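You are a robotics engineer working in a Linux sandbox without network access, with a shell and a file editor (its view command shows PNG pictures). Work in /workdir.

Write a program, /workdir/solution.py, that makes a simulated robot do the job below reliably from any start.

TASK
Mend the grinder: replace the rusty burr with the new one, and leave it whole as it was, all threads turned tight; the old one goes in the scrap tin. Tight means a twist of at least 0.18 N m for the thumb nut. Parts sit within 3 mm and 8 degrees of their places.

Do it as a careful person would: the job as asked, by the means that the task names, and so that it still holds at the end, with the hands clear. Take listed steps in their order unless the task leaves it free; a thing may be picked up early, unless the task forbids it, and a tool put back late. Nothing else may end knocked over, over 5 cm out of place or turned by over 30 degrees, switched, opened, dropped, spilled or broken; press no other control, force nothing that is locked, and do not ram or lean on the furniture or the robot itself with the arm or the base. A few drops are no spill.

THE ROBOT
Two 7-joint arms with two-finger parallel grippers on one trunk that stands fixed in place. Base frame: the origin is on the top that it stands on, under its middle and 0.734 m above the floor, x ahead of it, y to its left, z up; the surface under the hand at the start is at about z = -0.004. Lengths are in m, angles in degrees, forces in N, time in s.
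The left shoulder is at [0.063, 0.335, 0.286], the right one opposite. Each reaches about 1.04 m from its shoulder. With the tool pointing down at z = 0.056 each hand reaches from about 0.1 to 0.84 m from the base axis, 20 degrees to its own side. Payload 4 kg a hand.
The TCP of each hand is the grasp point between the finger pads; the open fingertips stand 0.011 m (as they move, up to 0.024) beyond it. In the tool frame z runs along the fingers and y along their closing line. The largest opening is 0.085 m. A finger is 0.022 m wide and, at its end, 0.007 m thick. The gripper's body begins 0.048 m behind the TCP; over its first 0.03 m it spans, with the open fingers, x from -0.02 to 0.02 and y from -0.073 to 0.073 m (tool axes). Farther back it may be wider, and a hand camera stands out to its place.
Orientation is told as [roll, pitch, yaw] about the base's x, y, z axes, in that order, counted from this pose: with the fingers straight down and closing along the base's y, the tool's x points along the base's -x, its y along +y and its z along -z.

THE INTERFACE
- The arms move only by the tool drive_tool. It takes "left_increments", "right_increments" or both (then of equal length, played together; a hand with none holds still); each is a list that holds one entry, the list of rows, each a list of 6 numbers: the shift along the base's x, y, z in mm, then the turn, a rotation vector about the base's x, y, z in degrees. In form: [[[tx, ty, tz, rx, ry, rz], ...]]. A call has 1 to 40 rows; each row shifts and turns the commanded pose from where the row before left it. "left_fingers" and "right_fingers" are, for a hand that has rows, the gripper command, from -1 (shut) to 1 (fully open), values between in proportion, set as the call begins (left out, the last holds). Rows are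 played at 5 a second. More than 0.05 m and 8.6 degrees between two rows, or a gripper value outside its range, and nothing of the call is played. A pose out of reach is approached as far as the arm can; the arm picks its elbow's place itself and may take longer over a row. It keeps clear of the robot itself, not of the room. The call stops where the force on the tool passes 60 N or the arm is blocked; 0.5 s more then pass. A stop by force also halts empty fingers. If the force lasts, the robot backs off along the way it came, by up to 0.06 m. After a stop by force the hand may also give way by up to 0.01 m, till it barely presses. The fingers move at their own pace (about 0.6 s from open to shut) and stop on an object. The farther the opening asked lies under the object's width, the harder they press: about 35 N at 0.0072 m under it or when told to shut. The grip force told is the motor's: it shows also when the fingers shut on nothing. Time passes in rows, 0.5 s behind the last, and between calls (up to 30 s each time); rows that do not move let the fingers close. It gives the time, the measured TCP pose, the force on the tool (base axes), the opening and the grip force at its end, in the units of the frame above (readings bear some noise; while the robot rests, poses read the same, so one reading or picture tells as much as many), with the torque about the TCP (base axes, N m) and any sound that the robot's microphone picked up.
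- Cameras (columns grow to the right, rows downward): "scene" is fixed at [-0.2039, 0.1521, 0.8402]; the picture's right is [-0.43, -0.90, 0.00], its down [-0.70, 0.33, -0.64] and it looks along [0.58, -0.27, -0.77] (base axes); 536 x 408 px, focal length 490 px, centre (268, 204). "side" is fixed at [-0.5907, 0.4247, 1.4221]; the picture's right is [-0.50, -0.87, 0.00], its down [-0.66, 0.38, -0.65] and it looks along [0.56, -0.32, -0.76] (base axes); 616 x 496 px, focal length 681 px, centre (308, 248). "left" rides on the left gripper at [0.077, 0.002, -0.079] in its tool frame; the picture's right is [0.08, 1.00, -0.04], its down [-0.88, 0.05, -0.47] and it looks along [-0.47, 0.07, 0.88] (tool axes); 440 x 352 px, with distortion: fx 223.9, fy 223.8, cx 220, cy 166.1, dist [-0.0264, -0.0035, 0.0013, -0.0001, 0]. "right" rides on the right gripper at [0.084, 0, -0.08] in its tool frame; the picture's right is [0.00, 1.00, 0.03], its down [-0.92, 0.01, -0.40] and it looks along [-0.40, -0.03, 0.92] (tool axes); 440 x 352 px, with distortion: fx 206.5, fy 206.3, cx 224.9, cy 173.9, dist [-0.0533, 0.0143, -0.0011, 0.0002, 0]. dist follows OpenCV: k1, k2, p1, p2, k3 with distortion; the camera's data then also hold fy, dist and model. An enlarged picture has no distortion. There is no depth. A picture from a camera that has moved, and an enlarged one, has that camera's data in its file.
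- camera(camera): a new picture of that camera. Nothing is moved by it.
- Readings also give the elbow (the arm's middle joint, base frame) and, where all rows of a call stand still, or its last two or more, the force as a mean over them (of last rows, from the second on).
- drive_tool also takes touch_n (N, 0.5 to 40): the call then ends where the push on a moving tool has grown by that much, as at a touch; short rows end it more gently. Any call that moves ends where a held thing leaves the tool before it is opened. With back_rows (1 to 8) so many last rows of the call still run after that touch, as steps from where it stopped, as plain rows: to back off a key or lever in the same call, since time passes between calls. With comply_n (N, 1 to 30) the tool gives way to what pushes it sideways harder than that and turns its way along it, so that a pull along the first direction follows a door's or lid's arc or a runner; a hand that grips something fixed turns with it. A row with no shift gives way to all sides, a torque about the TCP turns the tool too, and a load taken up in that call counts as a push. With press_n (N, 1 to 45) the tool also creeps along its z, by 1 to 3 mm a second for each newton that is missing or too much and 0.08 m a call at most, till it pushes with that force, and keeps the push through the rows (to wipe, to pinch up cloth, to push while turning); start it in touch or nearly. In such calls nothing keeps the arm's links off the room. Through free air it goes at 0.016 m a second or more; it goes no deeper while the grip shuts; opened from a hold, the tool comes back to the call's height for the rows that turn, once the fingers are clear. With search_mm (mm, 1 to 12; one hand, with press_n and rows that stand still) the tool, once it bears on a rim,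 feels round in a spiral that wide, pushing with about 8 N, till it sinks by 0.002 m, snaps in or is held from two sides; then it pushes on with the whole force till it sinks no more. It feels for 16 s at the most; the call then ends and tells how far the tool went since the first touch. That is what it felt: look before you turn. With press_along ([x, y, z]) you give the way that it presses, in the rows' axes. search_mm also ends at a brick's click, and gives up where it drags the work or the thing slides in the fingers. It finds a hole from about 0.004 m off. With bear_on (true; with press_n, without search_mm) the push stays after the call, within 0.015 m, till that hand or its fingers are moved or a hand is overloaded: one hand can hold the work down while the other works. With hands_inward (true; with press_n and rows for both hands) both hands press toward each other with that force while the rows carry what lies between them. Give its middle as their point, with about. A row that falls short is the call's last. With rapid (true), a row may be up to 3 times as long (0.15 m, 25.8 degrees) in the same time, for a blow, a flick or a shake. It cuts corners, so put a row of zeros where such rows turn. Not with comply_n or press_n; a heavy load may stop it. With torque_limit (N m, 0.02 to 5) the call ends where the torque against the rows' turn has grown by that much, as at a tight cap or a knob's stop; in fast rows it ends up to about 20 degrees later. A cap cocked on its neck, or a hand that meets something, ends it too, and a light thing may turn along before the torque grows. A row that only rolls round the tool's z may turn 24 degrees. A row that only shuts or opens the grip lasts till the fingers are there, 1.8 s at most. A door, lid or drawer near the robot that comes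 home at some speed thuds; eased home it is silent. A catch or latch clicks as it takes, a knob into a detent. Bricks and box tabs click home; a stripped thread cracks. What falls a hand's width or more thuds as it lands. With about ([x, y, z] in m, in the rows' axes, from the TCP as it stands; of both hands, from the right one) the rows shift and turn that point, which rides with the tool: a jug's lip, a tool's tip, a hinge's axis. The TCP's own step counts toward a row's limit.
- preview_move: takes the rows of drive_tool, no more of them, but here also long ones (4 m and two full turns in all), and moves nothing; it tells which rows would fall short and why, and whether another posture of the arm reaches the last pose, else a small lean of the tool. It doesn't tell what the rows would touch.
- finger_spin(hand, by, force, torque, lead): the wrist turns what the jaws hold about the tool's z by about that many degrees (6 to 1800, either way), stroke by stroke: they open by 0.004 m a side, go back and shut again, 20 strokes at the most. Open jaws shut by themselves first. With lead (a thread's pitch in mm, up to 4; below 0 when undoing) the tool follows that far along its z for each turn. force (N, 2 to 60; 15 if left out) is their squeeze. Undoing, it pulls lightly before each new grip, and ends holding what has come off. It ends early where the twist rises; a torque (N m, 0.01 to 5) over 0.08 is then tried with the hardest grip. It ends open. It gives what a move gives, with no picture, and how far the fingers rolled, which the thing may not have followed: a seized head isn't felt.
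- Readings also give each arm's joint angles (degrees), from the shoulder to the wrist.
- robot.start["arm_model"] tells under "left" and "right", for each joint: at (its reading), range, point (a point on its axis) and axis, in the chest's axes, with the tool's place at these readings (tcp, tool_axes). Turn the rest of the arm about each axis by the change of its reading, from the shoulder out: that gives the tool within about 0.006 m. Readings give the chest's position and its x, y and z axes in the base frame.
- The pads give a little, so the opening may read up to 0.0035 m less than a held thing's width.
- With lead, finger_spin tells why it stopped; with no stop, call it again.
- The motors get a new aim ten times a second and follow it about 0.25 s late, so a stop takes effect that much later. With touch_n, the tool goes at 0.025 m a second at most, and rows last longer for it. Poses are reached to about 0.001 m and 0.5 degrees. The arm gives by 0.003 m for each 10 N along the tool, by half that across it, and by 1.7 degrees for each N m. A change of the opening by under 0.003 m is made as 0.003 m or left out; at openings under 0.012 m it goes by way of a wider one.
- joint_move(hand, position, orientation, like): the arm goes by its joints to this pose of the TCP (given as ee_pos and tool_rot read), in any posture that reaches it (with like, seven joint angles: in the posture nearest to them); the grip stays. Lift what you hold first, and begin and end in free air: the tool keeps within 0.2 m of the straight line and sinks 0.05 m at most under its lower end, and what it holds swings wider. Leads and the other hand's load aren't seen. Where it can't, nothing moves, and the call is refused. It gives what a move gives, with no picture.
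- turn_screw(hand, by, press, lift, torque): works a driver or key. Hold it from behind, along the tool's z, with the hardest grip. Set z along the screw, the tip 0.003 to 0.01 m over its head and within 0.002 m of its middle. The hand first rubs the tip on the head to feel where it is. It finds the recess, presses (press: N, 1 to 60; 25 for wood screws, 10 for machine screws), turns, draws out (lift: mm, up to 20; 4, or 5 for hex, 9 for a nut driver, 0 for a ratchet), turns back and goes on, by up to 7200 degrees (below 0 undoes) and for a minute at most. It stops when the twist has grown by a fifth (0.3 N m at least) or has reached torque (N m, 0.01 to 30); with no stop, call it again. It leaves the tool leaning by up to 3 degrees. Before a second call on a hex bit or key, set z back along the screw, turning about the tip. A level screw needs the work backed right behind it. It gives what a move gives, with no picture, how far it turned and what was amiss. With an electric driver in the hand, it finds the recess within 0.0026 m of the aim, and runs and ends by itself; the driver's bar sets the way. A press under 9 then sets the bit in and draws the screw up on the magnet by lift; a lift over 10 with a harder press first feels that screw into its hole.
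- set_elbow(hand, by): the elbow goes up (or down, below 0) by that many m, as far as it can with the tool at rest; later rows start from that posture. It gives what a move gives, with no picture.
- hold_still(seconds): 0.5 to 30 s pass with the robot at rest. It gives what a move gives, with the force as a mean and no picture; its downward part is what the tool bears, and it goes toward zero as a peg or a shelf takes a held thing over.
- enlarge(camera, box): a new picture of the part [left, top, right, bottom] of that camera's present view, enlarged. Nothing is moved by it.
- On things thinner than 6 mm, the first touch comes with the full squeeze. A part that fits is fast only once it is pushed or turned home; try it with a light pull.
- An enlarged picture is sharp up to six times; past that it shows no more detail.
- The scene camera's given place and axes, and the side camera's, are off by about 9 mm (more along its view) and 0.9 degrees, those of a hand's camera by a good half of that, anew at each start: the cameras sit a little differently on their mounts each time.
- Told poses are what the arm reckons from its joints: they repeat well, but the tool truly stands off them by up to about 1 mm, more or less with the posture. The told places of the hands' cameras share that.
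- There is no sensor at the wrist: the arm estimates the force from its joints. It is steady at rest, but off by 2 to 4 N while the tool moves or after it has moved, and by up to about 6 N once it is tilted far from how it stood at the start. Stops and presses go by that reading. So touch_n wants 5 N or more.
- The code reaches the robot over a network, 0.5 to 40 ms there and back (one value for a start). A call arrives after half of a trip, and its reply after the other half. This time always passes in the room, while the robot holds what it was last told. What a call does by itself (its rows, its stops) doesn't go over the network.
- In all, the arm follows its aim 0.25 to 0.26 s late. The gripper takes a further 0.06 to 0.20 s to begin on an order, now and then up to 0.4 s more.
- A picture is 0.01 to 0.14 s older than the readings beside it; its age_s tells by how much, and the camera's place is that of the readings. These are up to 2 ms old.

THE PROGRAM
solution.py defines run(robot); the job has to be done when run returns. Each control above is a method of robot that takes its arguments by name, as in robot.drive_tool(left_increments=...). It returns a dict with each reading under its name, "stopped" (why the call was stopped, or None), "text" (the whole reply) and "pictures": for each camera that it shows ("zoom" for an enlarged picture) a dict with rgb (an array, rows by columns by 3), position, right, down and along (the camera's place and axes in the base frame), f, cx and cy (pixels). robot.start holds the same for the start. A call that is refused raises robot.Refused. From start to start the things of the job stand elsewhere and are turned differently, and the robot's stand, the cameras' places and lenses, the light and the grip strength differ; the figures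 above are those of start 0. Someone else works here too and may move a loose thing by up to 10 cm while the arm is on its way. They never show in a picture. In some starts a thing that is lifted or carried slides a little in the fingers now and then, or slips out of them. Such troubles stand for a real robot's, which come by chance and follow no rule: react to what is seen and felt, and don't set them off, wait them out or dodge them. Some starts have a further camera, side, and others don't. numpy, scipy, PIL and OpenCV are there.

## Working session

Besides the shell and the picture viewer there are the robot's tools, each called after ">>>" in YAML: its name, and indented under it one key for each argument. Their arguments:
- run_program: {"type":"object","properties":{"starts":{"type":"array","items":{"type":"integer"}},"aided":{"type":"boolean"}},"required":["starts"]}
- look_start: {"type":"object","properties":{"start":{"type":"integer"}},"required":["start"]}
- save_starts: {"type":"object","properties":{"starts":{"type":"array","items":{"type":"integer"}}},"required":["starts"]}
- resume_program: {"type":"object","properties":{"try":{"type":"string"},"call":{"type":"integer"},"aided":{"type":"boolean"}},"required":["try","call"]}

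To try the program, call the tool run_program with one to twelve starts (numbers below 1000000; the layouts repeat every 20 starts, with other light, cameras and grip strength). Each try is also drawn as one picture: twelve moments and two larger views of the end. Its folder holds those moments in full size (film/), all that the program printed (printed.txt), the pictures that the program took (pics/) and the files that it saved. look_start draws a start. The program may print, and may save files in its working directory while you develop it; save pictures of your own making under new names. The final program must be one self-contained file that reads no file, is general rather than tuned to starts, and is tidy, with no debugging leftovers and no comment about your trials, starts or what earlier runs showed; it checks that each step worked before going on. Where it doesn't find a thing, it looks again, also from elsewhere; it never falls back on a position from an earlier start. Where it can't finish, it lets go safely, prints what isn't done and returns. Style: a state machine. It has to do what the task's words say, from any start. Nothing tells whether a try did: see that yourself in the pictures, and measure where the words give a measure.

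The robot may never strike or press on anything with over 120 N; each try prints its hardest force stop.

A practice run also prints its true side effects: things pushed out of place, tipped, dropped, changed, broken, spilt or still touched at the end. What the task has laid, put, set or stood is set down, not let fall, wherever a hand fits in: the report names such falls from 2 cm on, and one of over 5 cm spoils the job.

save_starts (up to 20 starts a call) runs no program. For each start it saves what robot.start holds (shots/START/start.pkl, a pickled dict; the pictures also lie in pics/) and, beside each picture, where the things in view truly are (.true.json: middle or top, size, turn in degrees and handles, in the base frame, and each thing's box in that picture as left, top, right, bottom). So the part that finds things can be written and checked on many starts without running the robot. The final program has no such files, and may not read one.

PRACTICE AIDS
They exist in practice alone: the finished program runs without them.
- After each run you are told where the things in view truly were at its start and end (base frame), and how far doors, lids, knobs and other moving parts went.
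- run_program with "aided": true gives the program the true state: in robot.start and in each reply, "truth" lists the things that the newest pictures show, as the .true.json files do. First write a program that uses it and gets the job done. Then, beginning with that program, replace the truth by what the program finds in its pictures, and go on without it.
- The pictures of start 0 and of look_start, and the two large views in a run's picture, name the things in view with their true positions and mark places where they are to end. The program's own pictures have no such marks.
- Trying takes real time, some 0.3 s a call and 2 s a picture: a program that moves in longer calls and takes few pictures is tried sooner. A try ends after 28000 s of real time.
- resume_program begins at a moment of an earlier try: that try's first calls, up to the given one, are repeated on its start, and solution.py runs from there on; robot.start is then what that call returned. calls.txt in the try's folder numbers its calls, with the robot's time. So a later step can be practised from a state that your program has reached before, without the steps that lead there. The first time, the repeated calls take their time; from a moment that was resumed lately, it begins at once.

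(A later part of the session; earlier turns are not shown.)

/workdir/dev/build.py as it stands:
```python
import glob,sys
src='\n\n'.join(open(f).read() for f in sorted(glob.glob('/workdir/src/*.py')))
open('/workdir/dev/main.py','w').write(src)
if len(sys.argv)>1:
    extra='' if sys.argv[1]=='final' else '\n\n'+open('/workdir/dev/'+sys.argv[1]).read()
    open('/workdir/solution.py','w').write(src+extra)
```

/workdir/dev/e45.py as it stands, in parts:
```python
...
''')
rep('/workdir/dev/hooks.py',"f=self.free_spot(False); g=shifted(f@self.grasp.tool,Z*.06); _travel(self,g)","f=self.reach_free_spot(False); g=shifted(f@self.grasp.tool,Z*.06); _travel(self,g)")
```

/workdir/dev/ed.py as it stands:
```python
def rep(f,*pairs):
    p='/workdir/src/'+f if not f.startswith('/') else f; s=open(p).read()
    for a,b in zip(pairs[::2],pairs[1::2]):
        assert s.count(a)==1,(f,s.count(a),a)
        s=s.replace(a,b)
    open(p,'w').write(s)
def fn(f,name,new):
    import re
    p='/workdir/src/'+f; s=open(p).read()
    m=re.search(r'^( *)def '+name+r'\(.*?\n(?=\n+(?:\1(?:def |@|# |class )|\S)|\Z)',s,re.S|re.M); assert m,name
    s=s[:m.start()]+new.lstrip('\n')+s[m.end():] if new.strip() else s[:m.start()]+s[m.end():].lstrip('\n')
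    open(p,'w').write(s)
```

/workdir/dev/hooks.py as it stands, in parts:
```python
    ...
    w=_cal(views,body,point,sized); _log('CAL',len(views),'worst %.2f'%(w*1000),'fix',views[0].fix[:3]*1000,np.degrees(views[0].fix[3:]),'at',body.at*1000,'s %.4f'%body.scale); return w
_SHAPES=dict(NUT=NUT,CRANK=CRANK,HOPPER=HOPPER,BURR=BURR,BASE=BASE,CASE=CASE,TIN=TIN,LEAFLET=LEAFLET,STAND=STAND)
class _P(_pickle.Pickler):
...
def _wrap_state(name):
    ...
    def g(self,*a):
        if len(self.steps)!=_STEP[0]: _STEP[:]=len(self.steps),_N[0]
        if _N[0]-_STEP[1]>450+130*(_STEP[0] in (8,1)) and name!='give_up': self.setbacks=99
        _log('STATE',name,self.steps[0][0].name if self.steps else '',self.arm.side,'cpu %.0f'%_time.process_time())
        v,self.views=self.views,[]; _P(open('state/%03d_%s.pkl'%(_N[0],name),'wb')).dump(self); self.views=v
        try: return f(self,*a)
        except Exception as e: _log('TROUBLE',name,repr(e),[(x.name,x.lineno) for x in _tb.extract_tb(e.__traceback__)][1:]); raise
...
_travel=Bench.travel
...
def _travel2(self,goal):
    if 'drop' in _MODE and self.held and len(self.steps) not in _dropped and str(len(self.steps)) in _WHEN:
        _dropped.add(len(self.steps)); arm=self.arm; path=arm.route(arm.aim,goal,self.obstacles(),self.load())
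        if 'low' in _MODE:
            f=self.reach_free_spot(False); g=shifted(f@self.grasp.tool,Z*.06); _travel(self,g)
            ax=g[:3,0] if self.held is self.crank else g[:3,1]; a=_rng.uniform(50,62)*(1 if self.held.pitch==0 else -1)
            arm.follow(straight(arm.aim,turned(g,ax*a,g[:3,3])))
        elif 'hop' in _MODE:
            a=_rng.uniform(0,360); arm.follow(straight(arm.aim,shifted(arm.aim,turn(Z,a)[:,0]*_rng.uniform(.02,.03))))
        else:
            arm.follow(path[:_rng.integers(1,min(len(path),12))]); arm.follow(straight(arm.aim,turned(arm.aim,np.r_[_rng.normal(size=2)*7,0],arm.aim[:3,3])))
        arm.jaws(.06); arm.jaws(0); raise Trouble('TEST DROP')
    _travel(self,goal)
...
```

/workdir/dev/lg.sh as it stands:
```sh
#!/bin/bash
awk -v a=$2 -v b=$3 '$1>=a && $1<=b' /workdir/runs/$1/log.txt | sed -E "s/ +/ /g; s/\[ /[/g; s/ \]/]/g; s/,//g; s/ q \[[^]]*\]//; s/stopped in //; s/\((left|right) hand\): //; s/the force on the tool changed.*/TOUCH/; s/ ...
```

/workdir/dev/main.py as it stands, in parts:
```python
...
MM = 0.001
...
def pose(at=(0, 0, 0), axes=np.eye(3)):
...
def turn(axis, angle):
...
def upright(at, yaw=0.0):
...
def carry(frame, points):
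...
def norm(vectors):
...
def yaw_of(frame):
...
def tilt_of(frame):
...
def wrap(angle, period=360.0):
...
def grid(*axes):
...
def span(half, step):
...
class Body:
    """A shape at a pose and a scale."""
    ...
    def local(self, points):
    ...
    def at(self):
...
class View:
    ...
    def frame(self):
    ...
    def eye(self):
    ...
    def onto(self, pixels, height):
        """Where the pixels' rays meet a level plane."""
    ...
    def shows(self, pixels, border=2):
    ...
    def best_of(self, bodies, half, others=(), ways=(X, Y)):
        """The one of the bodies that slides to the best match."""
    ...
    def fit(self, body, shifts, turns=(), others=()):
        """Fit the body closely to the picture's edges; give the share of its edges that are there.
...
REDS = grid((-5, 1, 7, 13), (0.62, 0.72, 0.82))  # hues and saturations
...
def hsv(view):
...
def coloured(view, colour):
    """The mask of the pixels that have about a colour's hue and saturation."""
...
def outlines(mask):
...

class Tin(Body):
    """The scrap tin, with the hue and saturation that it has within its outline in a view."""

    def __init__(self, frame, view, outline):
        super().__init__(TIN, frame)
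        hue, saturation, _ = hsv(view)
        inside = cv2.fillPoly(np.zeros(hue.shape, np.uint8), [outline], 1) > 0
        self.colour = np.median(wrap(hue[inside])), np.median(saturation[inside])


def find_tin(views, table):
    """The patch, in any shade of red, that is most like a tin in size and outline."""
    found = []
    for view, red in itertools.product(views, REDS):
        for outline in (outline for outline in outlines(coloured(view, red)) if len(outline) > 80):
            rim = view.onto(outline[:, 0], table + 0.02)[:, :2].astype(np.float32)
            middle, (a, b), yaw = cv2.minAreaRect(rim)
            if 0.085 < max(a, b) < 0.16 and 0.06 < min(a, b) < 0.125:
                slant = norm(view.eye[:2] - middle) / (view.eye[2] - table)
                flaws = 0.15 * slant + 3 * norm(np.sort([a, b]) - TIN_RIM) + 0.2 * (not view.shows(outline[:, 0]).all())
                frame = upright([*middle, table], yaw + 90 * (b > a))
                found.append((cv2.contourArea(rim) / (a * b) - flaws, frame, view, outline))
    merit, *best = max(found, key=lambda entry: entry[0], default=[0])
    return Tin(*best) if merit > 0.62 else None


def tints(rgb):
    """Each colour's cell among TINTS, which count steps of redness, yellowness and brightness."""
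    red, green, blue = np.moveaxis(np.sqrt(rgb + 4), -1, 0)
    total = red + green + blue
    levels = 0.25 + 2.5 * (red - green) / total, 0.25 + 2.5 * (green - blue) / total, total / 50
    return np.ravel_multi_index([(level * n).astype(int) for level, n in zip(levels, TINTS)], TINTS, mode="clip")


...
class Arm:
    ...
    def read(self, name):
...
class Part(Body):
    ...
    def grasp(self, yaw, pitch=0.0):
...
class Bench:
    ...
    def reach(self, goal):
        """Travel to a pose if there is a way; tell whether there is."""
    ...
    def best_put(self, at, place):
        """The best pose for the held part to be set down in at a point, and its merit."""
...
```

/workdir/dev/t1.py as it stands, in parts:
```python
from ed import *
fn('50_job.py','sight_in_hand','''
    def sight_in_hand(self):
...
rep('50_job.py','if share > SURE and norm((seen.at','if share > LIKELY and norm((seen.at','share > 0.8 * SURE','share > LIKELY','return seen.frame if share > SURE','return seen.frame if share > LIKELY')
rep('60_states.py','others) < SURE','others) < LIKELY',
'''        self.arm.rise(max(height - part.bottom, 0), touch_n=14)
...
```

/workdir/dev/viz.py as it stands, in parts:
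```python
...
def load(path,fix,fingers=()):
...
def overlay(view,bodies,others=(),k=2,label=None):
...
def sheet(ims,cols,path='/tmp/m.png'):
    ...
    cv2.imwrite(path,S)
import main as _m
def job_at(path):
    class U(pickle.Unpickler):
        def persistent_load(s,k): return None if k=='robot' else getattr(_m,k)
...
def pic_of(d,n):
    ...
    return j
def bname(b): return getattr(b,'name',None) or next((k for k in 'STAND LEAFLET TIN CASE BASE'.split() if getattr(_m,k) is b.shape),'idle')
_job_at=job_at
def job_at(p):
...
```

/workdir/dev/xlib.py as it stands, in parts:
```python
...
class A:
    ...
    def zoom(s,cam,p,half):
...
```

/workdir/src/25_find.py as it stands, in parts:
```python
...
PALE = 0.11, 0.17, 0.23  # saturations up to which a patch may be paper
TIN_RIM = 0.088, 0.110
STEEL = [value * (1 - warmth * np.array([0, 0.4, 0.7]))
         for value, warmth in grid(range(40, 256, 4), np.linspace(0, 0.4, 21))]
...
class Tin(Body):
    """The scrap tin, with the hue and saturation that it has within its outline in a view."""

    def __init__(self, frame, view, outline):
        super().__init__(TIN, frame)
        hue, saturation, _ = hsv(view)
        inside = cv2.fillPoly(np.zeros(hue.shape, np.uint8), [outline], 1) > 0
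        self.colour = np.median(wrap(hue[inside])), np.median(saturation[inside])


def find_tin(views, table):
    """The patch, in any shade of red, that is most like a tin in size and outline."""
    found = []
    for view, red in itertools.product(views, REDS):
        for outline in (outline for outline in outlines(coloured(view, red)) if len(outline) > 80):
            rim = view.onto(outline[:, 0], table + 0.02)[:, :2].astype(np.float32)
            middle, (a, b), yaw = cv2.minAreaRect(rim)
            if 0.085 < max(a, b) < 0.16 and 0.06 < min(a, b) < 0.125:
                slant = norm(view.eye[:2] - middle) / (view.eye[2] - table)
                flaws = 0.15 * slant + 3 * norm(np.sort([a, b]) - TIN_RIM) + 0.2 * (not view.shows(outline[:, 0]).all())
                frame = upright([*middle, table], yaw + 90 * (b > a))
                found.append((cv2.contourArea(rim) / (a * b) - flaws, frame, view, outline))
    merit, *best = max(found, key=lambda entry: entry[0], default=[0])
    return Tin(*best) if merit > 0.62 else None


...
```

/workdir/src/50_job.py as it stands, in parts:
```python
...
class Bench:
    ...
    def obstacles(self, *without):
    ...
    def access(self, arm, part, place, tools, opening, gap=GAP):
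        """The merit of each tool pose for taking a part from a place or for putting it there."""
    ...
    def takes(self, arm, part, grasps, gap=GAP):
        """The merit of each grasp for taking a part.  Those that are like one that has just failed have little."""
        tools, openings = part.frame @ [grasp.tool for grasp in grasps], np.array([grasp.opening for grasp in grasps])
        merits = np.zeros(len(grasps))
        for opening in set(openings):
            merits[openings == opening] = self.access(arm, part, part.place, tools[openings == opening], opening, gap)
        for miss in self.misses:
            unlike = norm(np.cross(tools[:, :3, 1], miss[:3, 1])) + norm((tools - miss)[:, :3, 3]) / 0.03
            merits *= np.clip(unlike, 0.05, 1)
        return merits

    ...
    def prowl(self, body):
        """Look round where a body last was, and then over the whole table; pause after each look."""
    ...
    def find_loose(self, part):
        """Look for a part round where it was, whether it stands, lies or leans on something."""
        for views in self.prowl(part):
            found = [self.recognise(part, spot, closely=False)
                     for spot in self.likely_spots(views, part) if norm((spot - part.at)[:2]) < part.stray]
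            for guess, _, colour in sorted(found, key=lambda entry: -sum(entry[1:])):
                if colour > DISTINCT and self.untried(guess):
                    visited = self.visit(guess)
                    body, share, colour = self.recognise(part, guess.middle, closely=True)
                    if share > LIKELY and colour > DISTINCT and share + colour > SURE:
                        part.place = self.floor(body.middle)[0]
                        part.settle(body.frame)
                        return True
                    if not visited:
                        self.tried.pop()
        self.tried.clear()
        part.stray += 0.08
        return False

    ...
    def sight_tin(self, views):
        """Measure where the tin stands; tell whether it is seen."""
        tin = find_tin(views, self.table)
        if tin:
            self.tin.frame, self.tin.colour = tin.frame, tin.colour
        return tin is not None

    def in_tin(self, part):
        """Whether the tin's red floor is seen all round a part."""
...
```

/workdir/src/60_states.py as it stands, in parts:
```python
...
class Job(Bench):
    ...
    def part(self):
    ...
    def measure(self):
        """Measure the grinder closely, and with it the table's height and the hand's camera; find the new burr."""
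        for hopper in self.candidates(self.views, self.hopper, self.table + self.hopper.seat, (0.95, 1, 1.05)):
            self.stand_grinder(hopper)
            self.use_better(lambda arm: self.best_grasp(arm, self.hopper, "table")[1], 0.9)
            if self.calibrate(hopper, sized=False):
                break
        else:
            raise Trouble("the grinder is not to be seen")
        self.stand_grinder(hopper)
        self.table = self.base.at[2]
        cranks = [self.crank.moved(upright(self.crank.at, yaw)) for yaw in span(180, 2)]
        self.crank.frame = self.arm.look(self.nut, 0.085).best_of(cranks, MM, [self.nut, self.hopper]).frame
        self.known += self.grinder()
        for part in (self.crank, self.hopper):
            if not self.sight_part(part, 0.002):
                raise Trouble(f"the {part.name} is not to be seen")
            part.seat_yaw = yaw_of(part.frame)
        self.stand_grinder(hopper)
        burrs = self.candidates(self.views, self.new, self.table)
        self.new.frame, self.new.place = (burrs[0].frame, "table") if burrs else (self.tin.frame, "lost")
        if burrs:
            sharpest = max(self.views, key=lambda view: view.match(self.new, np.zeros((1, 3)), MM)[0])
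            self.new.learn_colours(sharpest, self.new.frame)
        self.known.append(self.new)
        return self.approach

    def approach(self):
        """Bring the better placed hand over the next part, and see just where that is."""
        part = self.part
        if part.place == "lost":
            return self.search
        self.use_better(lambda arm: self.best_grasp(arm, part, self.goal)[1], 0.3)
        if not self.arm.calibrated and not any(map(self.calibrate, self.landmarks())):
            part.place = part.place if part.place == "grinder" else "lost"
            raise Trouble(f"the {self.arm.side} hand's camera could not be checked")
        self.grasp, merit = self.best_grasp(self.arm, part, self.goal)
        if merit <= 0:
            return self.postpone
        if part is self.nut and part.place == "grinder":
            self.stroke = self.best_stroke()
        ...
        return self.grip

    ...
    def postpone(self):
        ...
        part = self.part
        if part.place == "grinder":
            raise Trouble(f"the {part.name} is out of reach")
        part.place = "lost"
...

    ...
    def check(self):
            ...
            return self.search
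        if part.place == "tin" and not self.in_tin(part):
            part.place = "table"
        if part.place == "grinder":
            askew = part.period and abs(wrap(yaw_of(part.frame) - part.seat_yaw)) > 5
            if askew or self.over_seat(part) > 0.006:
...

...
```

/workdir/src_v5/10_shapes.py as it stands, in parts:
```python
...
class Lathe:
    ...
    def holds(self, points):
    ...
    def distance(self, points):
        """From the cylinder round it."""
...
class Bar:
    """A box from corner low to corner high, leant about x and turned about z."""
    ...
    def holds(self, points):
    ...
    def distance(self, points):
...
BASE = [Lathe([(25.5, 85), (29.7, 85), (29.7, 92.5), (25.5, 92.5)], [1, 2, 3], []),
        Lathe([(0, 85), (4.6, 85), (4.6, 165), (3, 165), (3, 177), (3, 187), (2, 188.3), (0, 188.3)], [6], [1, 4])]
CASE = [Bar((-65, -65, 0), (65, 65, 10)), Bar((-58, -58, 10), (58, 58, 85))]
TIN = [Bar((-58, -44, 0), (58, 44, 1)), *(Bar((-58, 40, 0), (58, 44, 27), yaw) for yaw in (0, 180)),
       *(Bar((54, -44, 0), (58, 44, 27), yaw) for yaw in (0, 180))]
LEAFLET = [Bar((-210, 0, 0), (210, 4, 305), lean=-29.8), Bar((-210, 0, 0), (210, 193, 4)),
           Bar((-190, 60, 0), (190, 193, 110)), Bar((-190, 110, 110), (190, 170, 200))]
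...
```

```bash
cd /workdir/dev; bash lg.sh 037_start2003 232 312 150 | grep -v -E "recognise|tip_about" | grep -E "STATE|fit|TROUBLE|HEARD|touch|f: -1|CAL|^27[01]" | sed -E 's/ F \[/ F[/; s/ Mz [-0-9.]+//' ; ls ../runs/037_start2003/fits | grep -E "^(26[0-9]|27[0-9]).jpg"; python - <<'E'
from viz import *
d='/workdir/runs/037_start2003'
calls=[int(l.split()[0]) for l in open(d+'/calls.txt') if 'enlarge' in l]
c=[c for c in calls if 255<c<312]; print(c)
E
```

```text
240 455 STATE approach rusty burr left cpu 52
264 505 CAL 5 worst 0.12 fix [2.7 4.1 -5.1] [0.3 -0.1 -0.3] at [602.7 40.9 -8.3] s 1.0125
267 513 fit sight burr 0.59 [483. 178.5 -7.7] yaw 30.4 tilt 0.0 ERR [-0. 0.5 0.8] yaw 48 tilt(true) 0
267 513 STATE grip rusty burr right cpu 59
269 517  r 4 {touch_n: 9} [483.3 178.4 26.6] [-0.2 -0.1 -90.1] F[-0.2 -0.5 0.5] w 47.1 0.1 
270 523  r 1 {f: -1.0} [485.3 180.7 36.8] [0.2 0.4 -90.2] F[-0.3 -1.4 10.2] w 22.1 32.6 
270 523 STATE lift rusty burr right cpu 59
271 526  r 5 {touch_n: 10} [483.1 178.1 65.8] [-0.1 -0.1 -90.1] F[-0.8 -1.8 -4.6] w 20.7 32.9 
271 526 TROUBLE lift Trouble(the hand did not follow) [(lift 1704) (rise 863) (move 860) (go 854)]
271 526 STATE recover rusty burr right cpu 59
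272 526 STATE lift rusty burr right cpu 59
273 528  r 3 {touch_n: 10} [482.9 178.1 75.7] [-0.1 -0.1 -90.1] F[-0.5 -1.2 -4.2] w 20.5 33.0 
273 528 STATE set_down rusty burr right cpu 59
282 544 HEARD [heard: thud]
284 544 TROUBLE set_down Trouble(the scrap tin is not to be seen) [(set_down 1732)]
284 544 STATE recover rusty burr right cpu 60
285 545 STATE lift rusty burr right cpu 60
286 546  r 3 {touch_n: 10} [430.9 217.1 291.6] [0.0 5.1 -64.2] F[-0.7 -2.1 -0.8] w 16.8 32.7 
286 546 STATE set_down rusty burr right cpu 60
287 547 HEARD [heard: thud row 5 the held thing left the tool; the commanded pose is now the measured one]
287 547 TROUBLE set_down Trouble(row 5 the held thing left the tool; the commanded pose is now the measured one) [(set_down 1729) (stand_off 1183) (_t
287 547 STATE recover rusty burr right cpu 60
290 551 STATE approach rusty burr right cpu 60
290 551 STATE search rusty burr right cpu 60
298 559 STATE approach new burr right cpu 67
301 572 fit sight burr 0.71 [477.9 -188. -8.2] yaw 0.0 tilt 0.0 ERR [-0.1 0. 0.3] yaw -86 tilt(true) 0
301 572 STATE grip new burr right cpu 67
303 576  r 4 {touch_n: 9} [477.7 -195.7 41.9] [0.2 30.1 -90.1] F[-1.5 -0.2 -0.4] w 32.0 0.1 
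304 577  r 1 {f: -1.0} [477.9 -195.7 41.9] [0.2 30.1 -90.1] F[-1.4 -0.2 -0.5] w 17.7 32.7 
304 577 STATE lift new burr right cpu 67
305 580  r 5 {touch_n: 10} [478.1 -196.2 81.2] [0.2 30.1 -90.1] F[-2.6 -1.0 -1.8] w 17.7 32.9 
306 580 fit sight_in_hand burr 0.74 [478.6 -188.1 29.7] yaw 0.0 tilt 1.2 ERR [0.6 -0.5 -0.8] yaw -86 tilt(true) 0
306 580 fit sight_in_hand burr 0.63 [478.1 -187.8 23.2] yaw -0.0 tilt 3.4 ERR [0.1 -1. -7.3] yaw -86 tilt(true) 0
306 580 STATE mount new burr right cpu 67
309 587 fit sight grinder base 0.96 [602.6 41. -8.1] yaw 92.9 tilt 0.0 ERR [-0.4 -1. 0.1] yaw -1 tilt(true) 0
312 589 fit sight_in_hand burr 0.80 [602.6 41.1 195.3] yaw 0.1 tilt 0.4 ERR [0.7 -0. -0.3] yaw -83 tilt(true) 1
312 589 fit sight_in_hand burr 0.79 [602.7 41.1 196.4] yaw 0.1 tilt 0.2 ERR [0.8 0. 0.9] yaw -83 tilt(true) 1
267.jpg
[258, 260, 262, 264, 267, 275, 277, 278, 280, 281, 283, 284, 292, 293, 294, 295, 298, 301, 306, 309]
```

```bash
cd /workdir/dev; python - <<'E'
from viz import *
d='/workdir/runs/037_start2003'
j=job_at(d+'/state/267_grip.pkl'); p=j.old
print(p.place,j.tin.at,yaw_of(j.tin.frame),j.tin.local(p.at)*1000,j.grasp.rough,j.grasp.width,(p.frame@j.grasp.tool)[:3,:4])
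j2=job_at(d+'/state/298_approach.pkl'); print(j2.old.place,j2.old.at,tilt_of(j2.old.frame))
j3=job_at(d+'/state/240_approach.pkl'); print(j3.old.place,j3.old.at,j3.tin.local(j3.old.middle)*1000)
sheet([overlay(load(pic_of(d,n),(j.arm if n>250 else j.idle).fix),[p,j.tin] if n<270 else [],k=1,label=str(n)) for n in (240,267,277,298)],4)
E
python moved.py 037 2>&1 | tail -20 | cut -c1-200
```

```text
table [ 0.43  0.22 -0.01] 86.35391235351562 [-34.95 -54.15  -2.67] True 0.032 [[ 0.    1.    0.    0.48]
 [ 1.   -0.    0.    0.18]
 [ 0.    0.   -1.    0.03]]
tin [0.43 0.24 0.01] 108.56306864279541
table [ 0.48  0.18 -0.01] [-34.62 -54.9   17.07]
tart115 scrap tin 155 -> 162 [ 168. -199.    7.] [ 165. -220.    7.]
art2003 scrap tin 202 -> 211 [429. 214.   5.] [428. 217.   5.]
art2003 scrap tin 267 -> 281 [426. 217.   5.] [471. 266. 270.]
```

View /tmp/m.png

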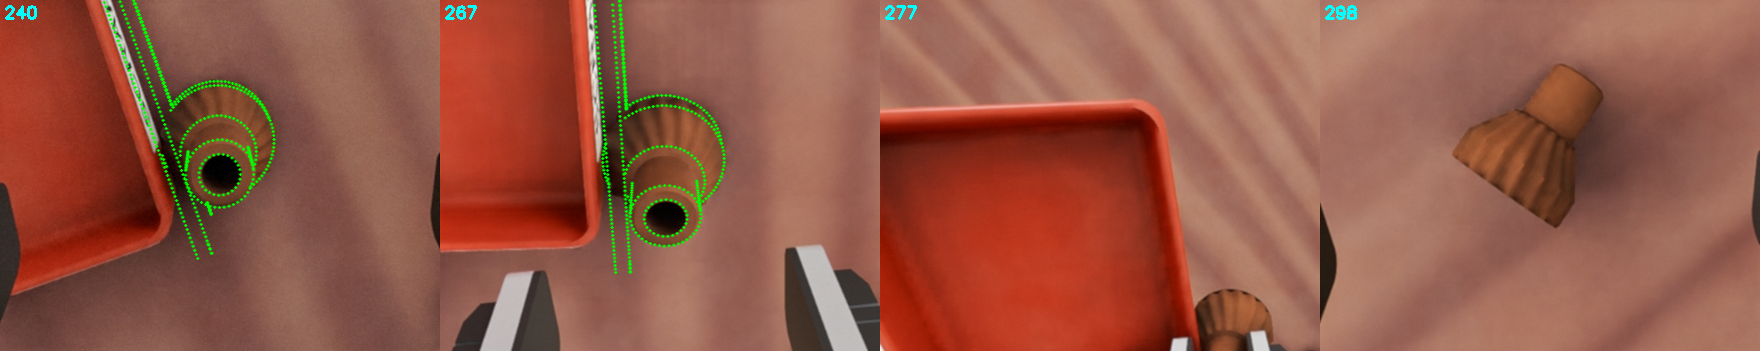

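```bash
cd /workdir/dev; grep -h -o '"name": "scrap tin"[^}]*' ../shots/*/pics/*scene.true.json | grep -o '"size": [^]]*' | sort | uniq -c | tr '\n' ' '; python - <<'E'
from ed import *
rep('10_shapes.py','''TIN = [Bar((-58, -44, 0), (58, 44, 1)), *(Bar((-58, 40, 0), (58, 44, 27), yaw) for yaw in (0, 180)),
       *(Bar((54, -44, 0), (58, 44, 27), yaw) for yaw in (0, 180))]
''','''TIN = [Bar((-53.5, -42.5, 0), (53.5, 42.5, 3)), *(Bar((-50, 39.5, 3), (50, 42.5, 24), yaw) for yaw in (0, 180)),
       *(Bar((-41, 50.5, 3), (41, 53.5, 24), yaw) for yaw in (90, 270))]
''')
rep('25_find.py','''    """The scrap tin, with the hue and saturation that it has within its outline in a view."""

    def __init__(self, frame, view, outline):
        super().__init__(TIN, frame)
''','''    """The scrap tin, fitted to a view near a pose, with the hue and saturation that it has within its outline."""

    def __init__(self, frame, view, outline):
        seen = view.best_of([Body(TIN, frame @ upright((0, 0, 0), yaw), scale)
                             for yaw, scale in grid(span(3, 1.5), 1 + span(0.09, 0.03))], 0.01)
        super().__init__(TIN, seen.frame, seen.scale)
''')
rep('50_job.py','''            self.tin.frame, self.tin.colour = tin.frame, tin.colour
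''','''            self.known[self.known.index(self.tin)] = self.tin = tin
''','''        """The merit of each grasp for taking a part.  Those that are like one that has just failed have little."""
        tools, openings = part.frame @ [grasp.tool for grasp in grasps], np.array([grasp.opening for grasp in grasps])
        merits = np.zeros(len(grasps))
        for opening in set(openings):
            merits[openings == opening] = self.access(arm, part, part.place, tools[openings == opening], opening, gap)
''','''        """The merit of each grasp for taking a part.  It has none if something else would lie between the
        fingers as well, and little if it is like one that has just failed."""
        tools, openings = part.frame @ [grasp.tool for grasp in grasps], np.array([grasp.opening for grasp in grasps])
        merits = np.zeros(len(grasps))
        for opening in set(openings):
            merits[openings == opening] = self.access(arm, part, part.place, tools[openings == opening], opening, gap)
        for body in self.obstacles(part):
            if part.place != "grinder" and body.distance(part.middle) < part.radius + 0.03:
                between = grid([0], span(0.5, 0.025), (0.008, 0.016, 0.024))
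                points = np.array([carry(tool, between * [1, opening, 1]) for tool, opening in zip(tools, openings)])
                merits[body.holds(points).any(1)] = 0
''','''        for views in self.prowl(part):
            found =''','''        for views in self.prowl(part):
            self.sight_tin(views)
            found =''')
rep('60_states.py','''        if part.place == "tin" and not self.in_tin(part):
            part.place = "table"
        if part.place == "grinder":
            askew''','''        if part.place == "grinder":
            askew''','''        part = self.part
        if part.place == self.goal and (''','''        part = self.part
        if part.place == "tin" and not self.in_tin(part):
            part.place = "table"
        if part.place == self.goal and (''','''        self.table = self.base.at[2]
''','''        self.table = self.base.at[2]
        self.sight_tin(self.views)
''')
E
python build.py; cat > t61.py <<'E'
from viz import *
import time
ims=[]
for d in sorted(glob.glob('/workdir/runs/03[47]_*')):
    if not glob.glob(d+'/fits/*'): continue
    L=[int(l.split()[0]) for l in open(d+'/log.txt') if 'STATE set_down rusty' in l]
    calls=[int(l.split()[0]) for l in open(d+'/calls.txt') if 'enlarge' in l]
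    j=job_at(d+'/state/%03d_set_down.pkl'%L[0]); n=min(c for c in calls if c>L[0])
    f=min((f for f in glob.glob(d+'/fits/???.pkl') if int(f[-7:-4])>n)); T=pickle.load(open(f,'rb'))['truth']['scrap tin']
    v=load(pic_of(d,n),j.arm.fix,[]); v.white=j.arm.white; t0=time.time(); t=find_tin([v],j.table)
    if t: print(d[-4:],(t.at-T['centre'])[:2]*1000,round(wrap(yaw_of(t.frame)-T['yaw'],180),1),round(t.scale,2),np.array(T['size'])/[.107,.085,.024],round(time.time()-t0,1)); ims.append(overlay(v,[t],k=1))
sheet(ims[:4],4)
E
python t61.py
```

```text
      2 "size": [0.103, 0.083, 0.026       1 "size": [0.103, 0.091, 0.028       2 "size": [0.105, 0.087, 0.027       1 "size": [0.106, 0.079, 0.025       2 "size": [0.106, 0.083, 0.028       2 "size": [0.107, 0.079, 0.025       2 "size": [0.107, 0.082, 0.028       2 "size": [0.107, 0.085, 0.024       1 "size": [0.107, 0.087, 0.025       1 "size": [0.109, 0.081, 0.025       2 "size": [0.109, 0.088, 0.027       2 "size": [0.112, 0.083, 0.026       1 "size": [0.114, 0.08, 0.028       2 "size": [0.115, 0.088, 0.028       1 "size": [0.117, 0.087, 0.026       2 "size": [0.119, 0.083, 0.024       1 "size": [0.119, 0.084, 0.027 1000 [-0.46  2.43] -0.2 0.97 [1. 1. 1.] 0.9
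1001 [-2.15  0.08] -0.3 1.03 [1.02 1.04 1.12] 0.9
1002 [3.32 1.4 ] -0.1 0.97 [1.11 0.99 1.12] 0.9
1003 [-1.4   1.69] 0.4 0.94 [0.96 0.98 1.08] 0.9
t110 [-4.6  -1.67] 0.1 0.94 [1.11 0.98 1.  ] 0.9
t112 [-1.97  0.13] 0.2 1.03 [1.05 0.98 1.08] 0.9
t113 [-0.39 -1.24] -0.4 1.03 [1.   1.02 1.04] 0.9
t114 [ 0.05 -1.2 ] -0.3 1.0 [1.   0.96 1.17] 0.9
t116 [-1.91  0.56] 0.3 0.97 [0.99 0.94 1.17] 0.9
t118 [-1.5   2.17] -0.1 0.97 [0.99 0.93 1.04] 0.8
t119 [ 3.02 -2.79] -0.1 0.91 [1.07 0.94 1.17] 0.8
t115 [ 2.86 -1.14] -0.8 1.06 [1.09 1.02 1.08] 0.8
t116 [-1.53 -1.18] -0.1 0.97 [0.99 0.94 1.17] 0.9
2001 [ 0.91 -3.15] 0.0 1.06 [1.02 1.04 1.12] 0.9
2006 [-0.46 -0.28] -0.2 1.0 [1.   1.06 1.08] 0.9
2008 [-0.06 -1.23] -0.2 1.0 [1.   0.98 1.08] 0.9
2010 [-3.15  0.44] -0.2 0.97 [1.11 0.98 1.  ] 0.9
2012 [-0.33 -3.82] -0.1 1.0 [1.05 0.98 1.08] 0.9
2013 [ 0.8  -0.06] -0.2 1.0 [1.   1.02 1.04] 0.9
2014 [-3.9  -3.26] -0.3 0.97 [1.   0.96 1.17] 0.9
2017 [0.29 2.66] -0.8 1.0 [1.07 1.04 1.17] 0.9
2019 [-2.58  1.86] -0.3 1.0 [1.07 0.94 1.17] 0.8
```

```bash
cd /workdir/dev; python - <<'E'
from ed import *
rep('10_shapes.py','''TIN = [Bar((-53.5, -42.5, 0), (53.5, 42.5, 3)), *(Bar((-50, 39.5, 3), (50, 42.5, 24), yaw) for yaw in (0, 180)),
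       *(Bar((-41, 50.5, 3), (41, 53.5, 24), yaw) for yaw in (90, 270))]
''','','''NUT = [''','''def tray(length, width):
    """The shape of a tin."""
    x, y = length / 2, width / 2
    return [Bar((-x, -y, 0), (x, y, 3)), *(Bar((2 - a, b - 3, 3), (a - 2, b, 27), yaw)
                                           for a, b, yaw in ((x, y, 0), (y, x, 90), (x, y, 180), (y, x, 270)))]


NUT = [''')
rep('25_find.py','''        seen = view.best_of([Body(TIN, frame @ upright((0, 0, 0), yaw), scale)
                             for yaw, scale in grid(span(3, 1.5), 1 + span(0.09, 0.03))], 0.01)
        super().__init__(TIN, seen.frame, seen.scale)
''','''        seen = view.best_of([Body(tray(*size), frame) for size in TIN_SIZE + grid(span(9, 3), span(9, 3))], 0.01)
        view.fit(seen, [MM * X, MM * Y], [2 * Z])
        super().__init__(seen.shape, seen.frame)
''','''TIN_RIM = 0.088, 0.110
''','''TIN_SIZE = np.array([111, 85])  # mm
''','''                flaws = 0.15 * slant + 3 * norm(np.sort([a, b]) - TIN_RIM) + 0.2 * (not view.shows(outline[:, 0]).all())
                frame = upright([*middle, table], yaw + 90 * (b > a))
''','''                flaws = 0.15 * slant + 3 * norm(size - TIN_SIZE * MM) + 0.2 * (not view.shows(outline[:, 0]).all())
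                frame = upright([*middle, table], yaw + 90 * (b > a))
''','''            if 0.085 < max(a, b) < 0.16 and 0.06 < min(a, b) < 0.125:
''','''            size = np.array([max(a, b), min(a, b)])
            if np.all(abs(np.log(size / (TIN_SIZE * MM) + 1e-9)) < 0.33):
''')
rep('/workdir/dev/hooks.py','TIN=TIN,','')
rep('/workdir/dev/viz.py',"'STAND LEAFLET TIN CASE BASE'.split() if getattr(_m,k) is b.shape),'idle')","'STAND LEAFLET CASE BASE'.split() if getattr(_m,k) is b.shape),type(b).__name__)","import main as _m\n","import main as _m\n_m.TIN=TIN=tray(111,85)\n")
E
python build.py; sed -i "s/round(t.scale,2),np.array(T\['size'\])\/\[.107,.085,.024\]/(t.shape[0].high[:2]*2-T['size'][:2])*1000/" t61.py; python t61.py
```

```text
1000 [-1.03  0.06] -0.2 [-2.  0.] 1.3
1001 [-1.73  2.54] -0.0 [-4. -3.] 1.3
1002 [-1.93 -2.13] -0.1 [-5. -2.] 1.4
1003 [-2.05 -0.25] 0.3 [-1. -4.] 1.4
t110 [-0.75 -0.32] -0.0 [-2. -1.] 1.4
t112 [ 4.09 -3.27] 0.0 [-4. -7.] 1.4
t113 [-1.02  1.74] -0.6 [-5. -5.] 1.3
t114 [-1.33 -1.37] -0.2 [-2.  0.] 1.3
t116 [-0.43  1.62] 0.0 [-1. -1.] 1.4
t118 [1.91 0.31] -0.3 [-4. -3.] 1.3
t119 [ 2.51 -0.77] -0.2 [ 0. -1.] 1.2
t115 [ 1.55 -0.25] -0.6 [-3. -2.] 1.3
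t116 [0.13 0.56] 0.1 [ 2. -1.] 1.4
2001 [4.93 3.97] 0.4 [ -4. -12.] 1.4
2006 [0.17 0.49] 0.1 [-5. -5.] 1.3
2008 [0.74 0.58] -0.2 [-2. -1.] 1.4
2010 [-0.42 -0.11] -0.3 [-2. -1.] 1.4
2012 [ 0.14 -0.55] 0.0 [-1. -7.] 1.4
2013 [5.02 0.77] -0.3 [ -2. -11.] 1.4
2014 [0.33 0.26] -0.1 [ 1. -6.] 1.4
2017 [0.99 0.1 ] -0.7 [ 2. -3.] 1.3
2019 [0.38 3.13] -0.3 [-6. -1.] 1.3
```

```bash
cd /workdir/dev; sed -i 's/sheet(ims\[:4\],4)/sheet([ims[i] for i in (5,13,18)],3)/; s/ims.append(overlay(v,\[t\],k=1))/ims.append(cv2.getRectSubPix(overlay(v,[t],k=3),(600,540),tuple(v.project(t.middle)*3)))/' t61.py; python t61.py >/dev/null
```

```text
(no output)
```

View /tmp/m.png

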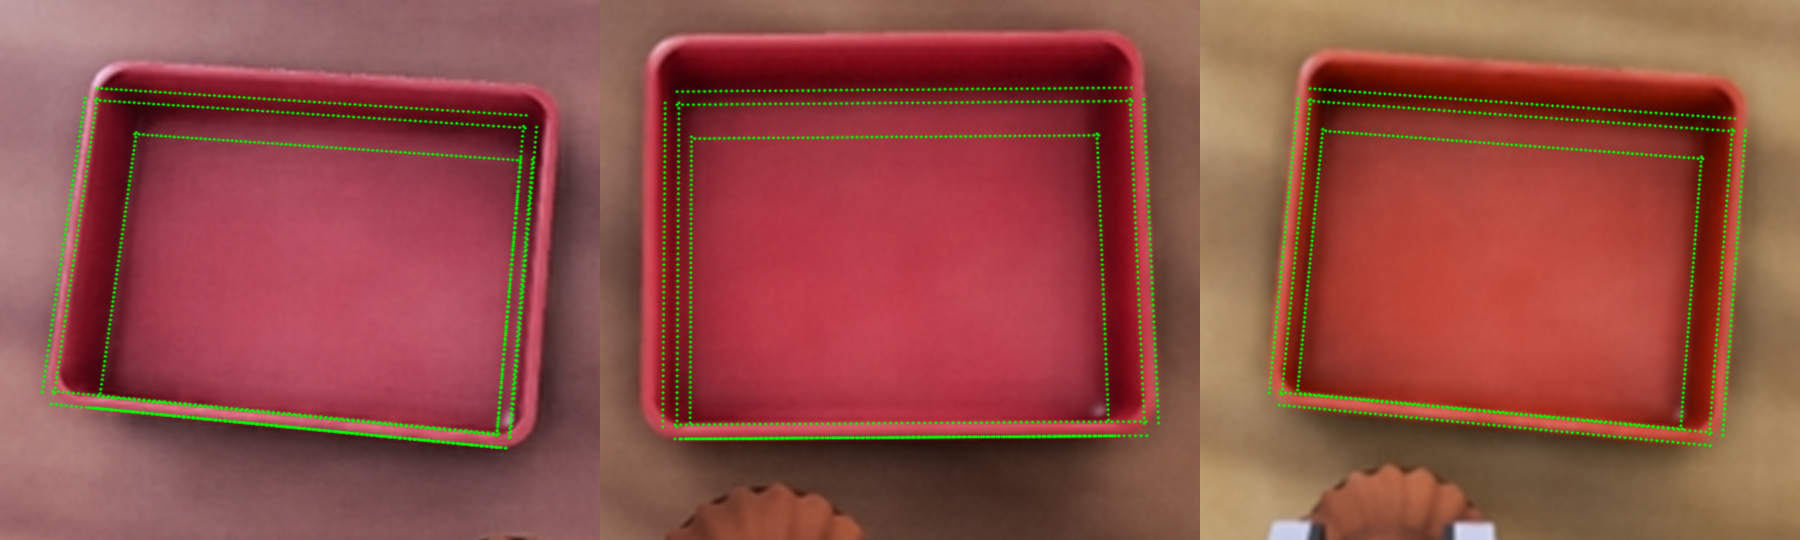

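```bash
cd /workdir/dev; python - <<'E'
s=open('/workdir/src/25_find.py').read()
a=s.index('class Tin'); b=s.index('def tints')
s=s[:a]+'''class Tin(Body):
    """The tin that has an outline in a view.  Its merit tells how well the outline and the size suit a tin."""

    def __init__(self, view, outline, table):
        foot, rim = (view.onto(outline[:, 0], table + up)[:, :2].astype(np.float32) for up in (0, 0.026))
        middle, (a, b), yaw = cv2.minAreaRect(rim)
        level = np.array([foot, rim]) @ turn(Z, yaw)[:2, :2]
        low, high = level.min(1).max(0), level.max(1).min(0)
        super().__init__(tray(*(high - low) / MM), upright((0, 0, table), yaw) @ pose([*(low + high) / 2, 0]))
        slant = norm(view.eye[:2] - middle) / (view.eye[2] - table)
        flaws = 0.15 * slant + 6 * norm(np.sort(high - low) - TIN_SIZE) + 0.2 * (not view.shows(outline[:, 0]).all())
        self.merit, self.view, self.outline = cv2.contourArea(rim) / (a * b + 1e-9) - flaws, view, outline

    @cached_property
    def colour(self):
        hue, saturation, _ = hsv(self.view)
        inside = cv2.fillPoly(np.zeros(hue.shape, np.uint8), [self.outline], 1) > 0
        return np.median(wrap(hue[inside])), np.median(saturation[inside])


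def find_tin(views, table):
    """The patch, in any shade of red, that is most like a tin."""
    tins = [Tin(view, outline, table) for view, red in itertools.product(views, REDS)
            for outline in outlines(coloured(view, red)) if cv2.contourArea(outline) > 1000]
    return max((tin for tin in tins if tin.merit > 0.62), key=lambda tin: tin.merit, default=None)


'''+s[b:]
s=s.replace("TIN_SIZE = np.array([111, 85])  # mm","TIN_SIZE = 0.085, 0.111")
open('/workdir/src/25_find.py','w').write(s)
E
python build.py; python t61.py | awk '{printf "%s | ",$0}'; echo; cat > tintest2.py <<'E'
from viz import *
import main, sys
def tins(v,z): return [Tin(v,o,z) for red in REDS for o in outlines(coloured(v,red)) if cv2.contourArea(o)>1000]
TR=[];FA=[];SV=[]
for d in sorted(glob.glob('/workdir/runs/03[467]_*')):
    if not glob.glob(d+'/fits/*') or d.endswith(('7_start2003','7_start115')): continue
    r=pickle.load(open(sorted(glob.glob(d+'/fits/0??.pkl'))[0],'rb')); T=np.array(r['truth']['scrap']['top'])
    pics=sorted(glob.glob(d+'/pics/*zoom.png'),key=lambda p:int(p.split('/')[-1].split('_')[0]))[:60]
    for k in range(2):
        best=0
        for n,p in enumerate(pics):
            v=load(p[:-4],np.zeros(6)); v.white=[np.ones(3),np.array([.92,1.03,1.0])][k]
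            if v.f>700: continue
            F=tins(v,T[2]-.004)
            if not F: continue
            t=max(F,key=lambda t:t.merit); e=norm((t.at-T)[:2]); (FA if e>.05 else TR).append((t.merit,e*1000))
            if n<12: best=max(best,t.merit)
        SV.append((round(best,2),d[-4:]))
TR=np.array(TR)
for lo in (.5,.62,.7,.8): a=TR[(TR[:,0]>lo)&(TR[:,0]<lo+.1+.2*(lo>.75)),1]; print(lo,len(a),np.percentile(a,[50,95,100]))
print(np.array(sorted(FA))[-5:,0],sorted(SV)[:6])
E
python tintest2.py | sed 's/np.float64//g'
```

```text
1000 [-1.01  0.42] 89.9 [-21.32  22.5 ] 0.1 | 1001 [-1.6   1.26] 89.7 [-20.63  20.53] 0.0 | 1002 [-0.77 -0.53] -0.1 [-3.34 -0.99] 0.1 | 1003 [-0.99 -0.79] 0.1 [1.26 1.54] 0.0 | t110 [-0.94 -0.78] 0.1 [-2.96 -2.37] 0.0 | t112 [1.12 0.18] -89.8 [-27.39  30.39] 0.0 | t113 [-0.15 -0.37] 89.7 [-18.79  21.  ] 0.0 | t114 [-1.69 -0.39] 89.7 [-23.58  25.81] 0.1 | t116 [-0.73  1.1 ] -89.7 [-22.46  28.64] 0.0 | t118 [1.3  2.62] 90.0 [-26.05  27.29] 0.0 | t119 [ 1.61 -0.91] 90.0 [-31.76  36.24] 0.0 | t115 [ 1.83 -0.3 ] -0.6 [-4.41 -2.98] 0.0 | t116 [-0.8   0.91] 89.9 [-22.16  28.89] 0.0 | 2001 [ 0.89 -0.74] -90.0 [-20.21  21.07] 0.0 | 2006 [ 0.2  -0.13] -0.2 [1.05 1.6 ] 0.0 | 2008 [0.3  0.19] -0.2 [1.31 1.46] 0.0 | 2010 [-0.69 -0.33] -0.2 [-2.75 -3.06] 0.0 | 2012 [0.21 0.11] 89.9 [-29.08  28.64] 0.0 | 2013 [ 0.45 -0.28] 89.7 [-19.22  20.53] 0.0 | 2014 [-0.71  0.01] 89.5 [-22.39  27.55] 0.1 | 2017 [-0.99  1.79] 89.2 [-32.66  21.42] 0.0 | 2019 [ 0.38 -0.39] 89.7 [-33.59  33.98] 0.0 | 
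0.5 23 [ 3.66 21.81 23.54]
0.62 25 [ 6.51 13.04 13.64]
0.7 39 [ 6.76 11.97 12.46]
0.8 199 [ 4.51 10.24 14.8 ]
[0.5  0.5  0.52 0.52 0.52] [((0.67), '2017'), ((0.67), '2017'), ((0.76), '2006'), ((0.77), '2006'), ((0.78), '2006'), ((0.78), '2006')]
```

```bash
cd /workdir/dev; python - <<'E'
from ed import *
rep('25_find.py',"tin.merit > 0.62","tin.merit > 0.6")
rep('/workdir/dev/hooks.py',"        v,self.views=self.views,[];","        if self.tin: self.tin.colour; self.tin.view=None\n        v,self.views=self.views,[];",
"        elif 'hop' in _MODE:",'''        elif 'tinside' in _MODE:
            h=self.tin.shape[0].high[:2]; k=_rng.integers(2); p=_rng.uniform(-1,1,2)*h; p[k]=_rng.choice([-1,1])*(h[k]+_rng.choice([-1,1,1])*_rng.uniform(.012,.02))
            f,m=self.best_put(carry(self.tin.frame,[*p,.034]),'tin')
            if m<=0 or not self.reach(f@self.grasp.tool): _dropped.discard(len(self.steps)); return _travel(self,goal)
        elif 'hop' in _MODE:''')
E
sed -n '/^class Tin/,/^def tints/p' ../src/25_find.py | head -5; grep -n "TIN\b" ../src/*.py; echo "drop tinside 8 5 end4" > mode.txt; cd ..; python dev/build.py hooks.py; python -m pyflakes dev/main.py 2>/dev/null | head; rm -rf runs/036_*/state runs/034_*/state
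```

```text
class Tin(Body):
    """The tin that has an outline in a view.  Its merit tells how well the outline and the size suit a tin."""

    def __init__(self, view, outline, table):
        foot, rim = (view.onto(outline[:, 0], table + up)[:, :2].astype(np.float32) for up in (0, 0.026))
```

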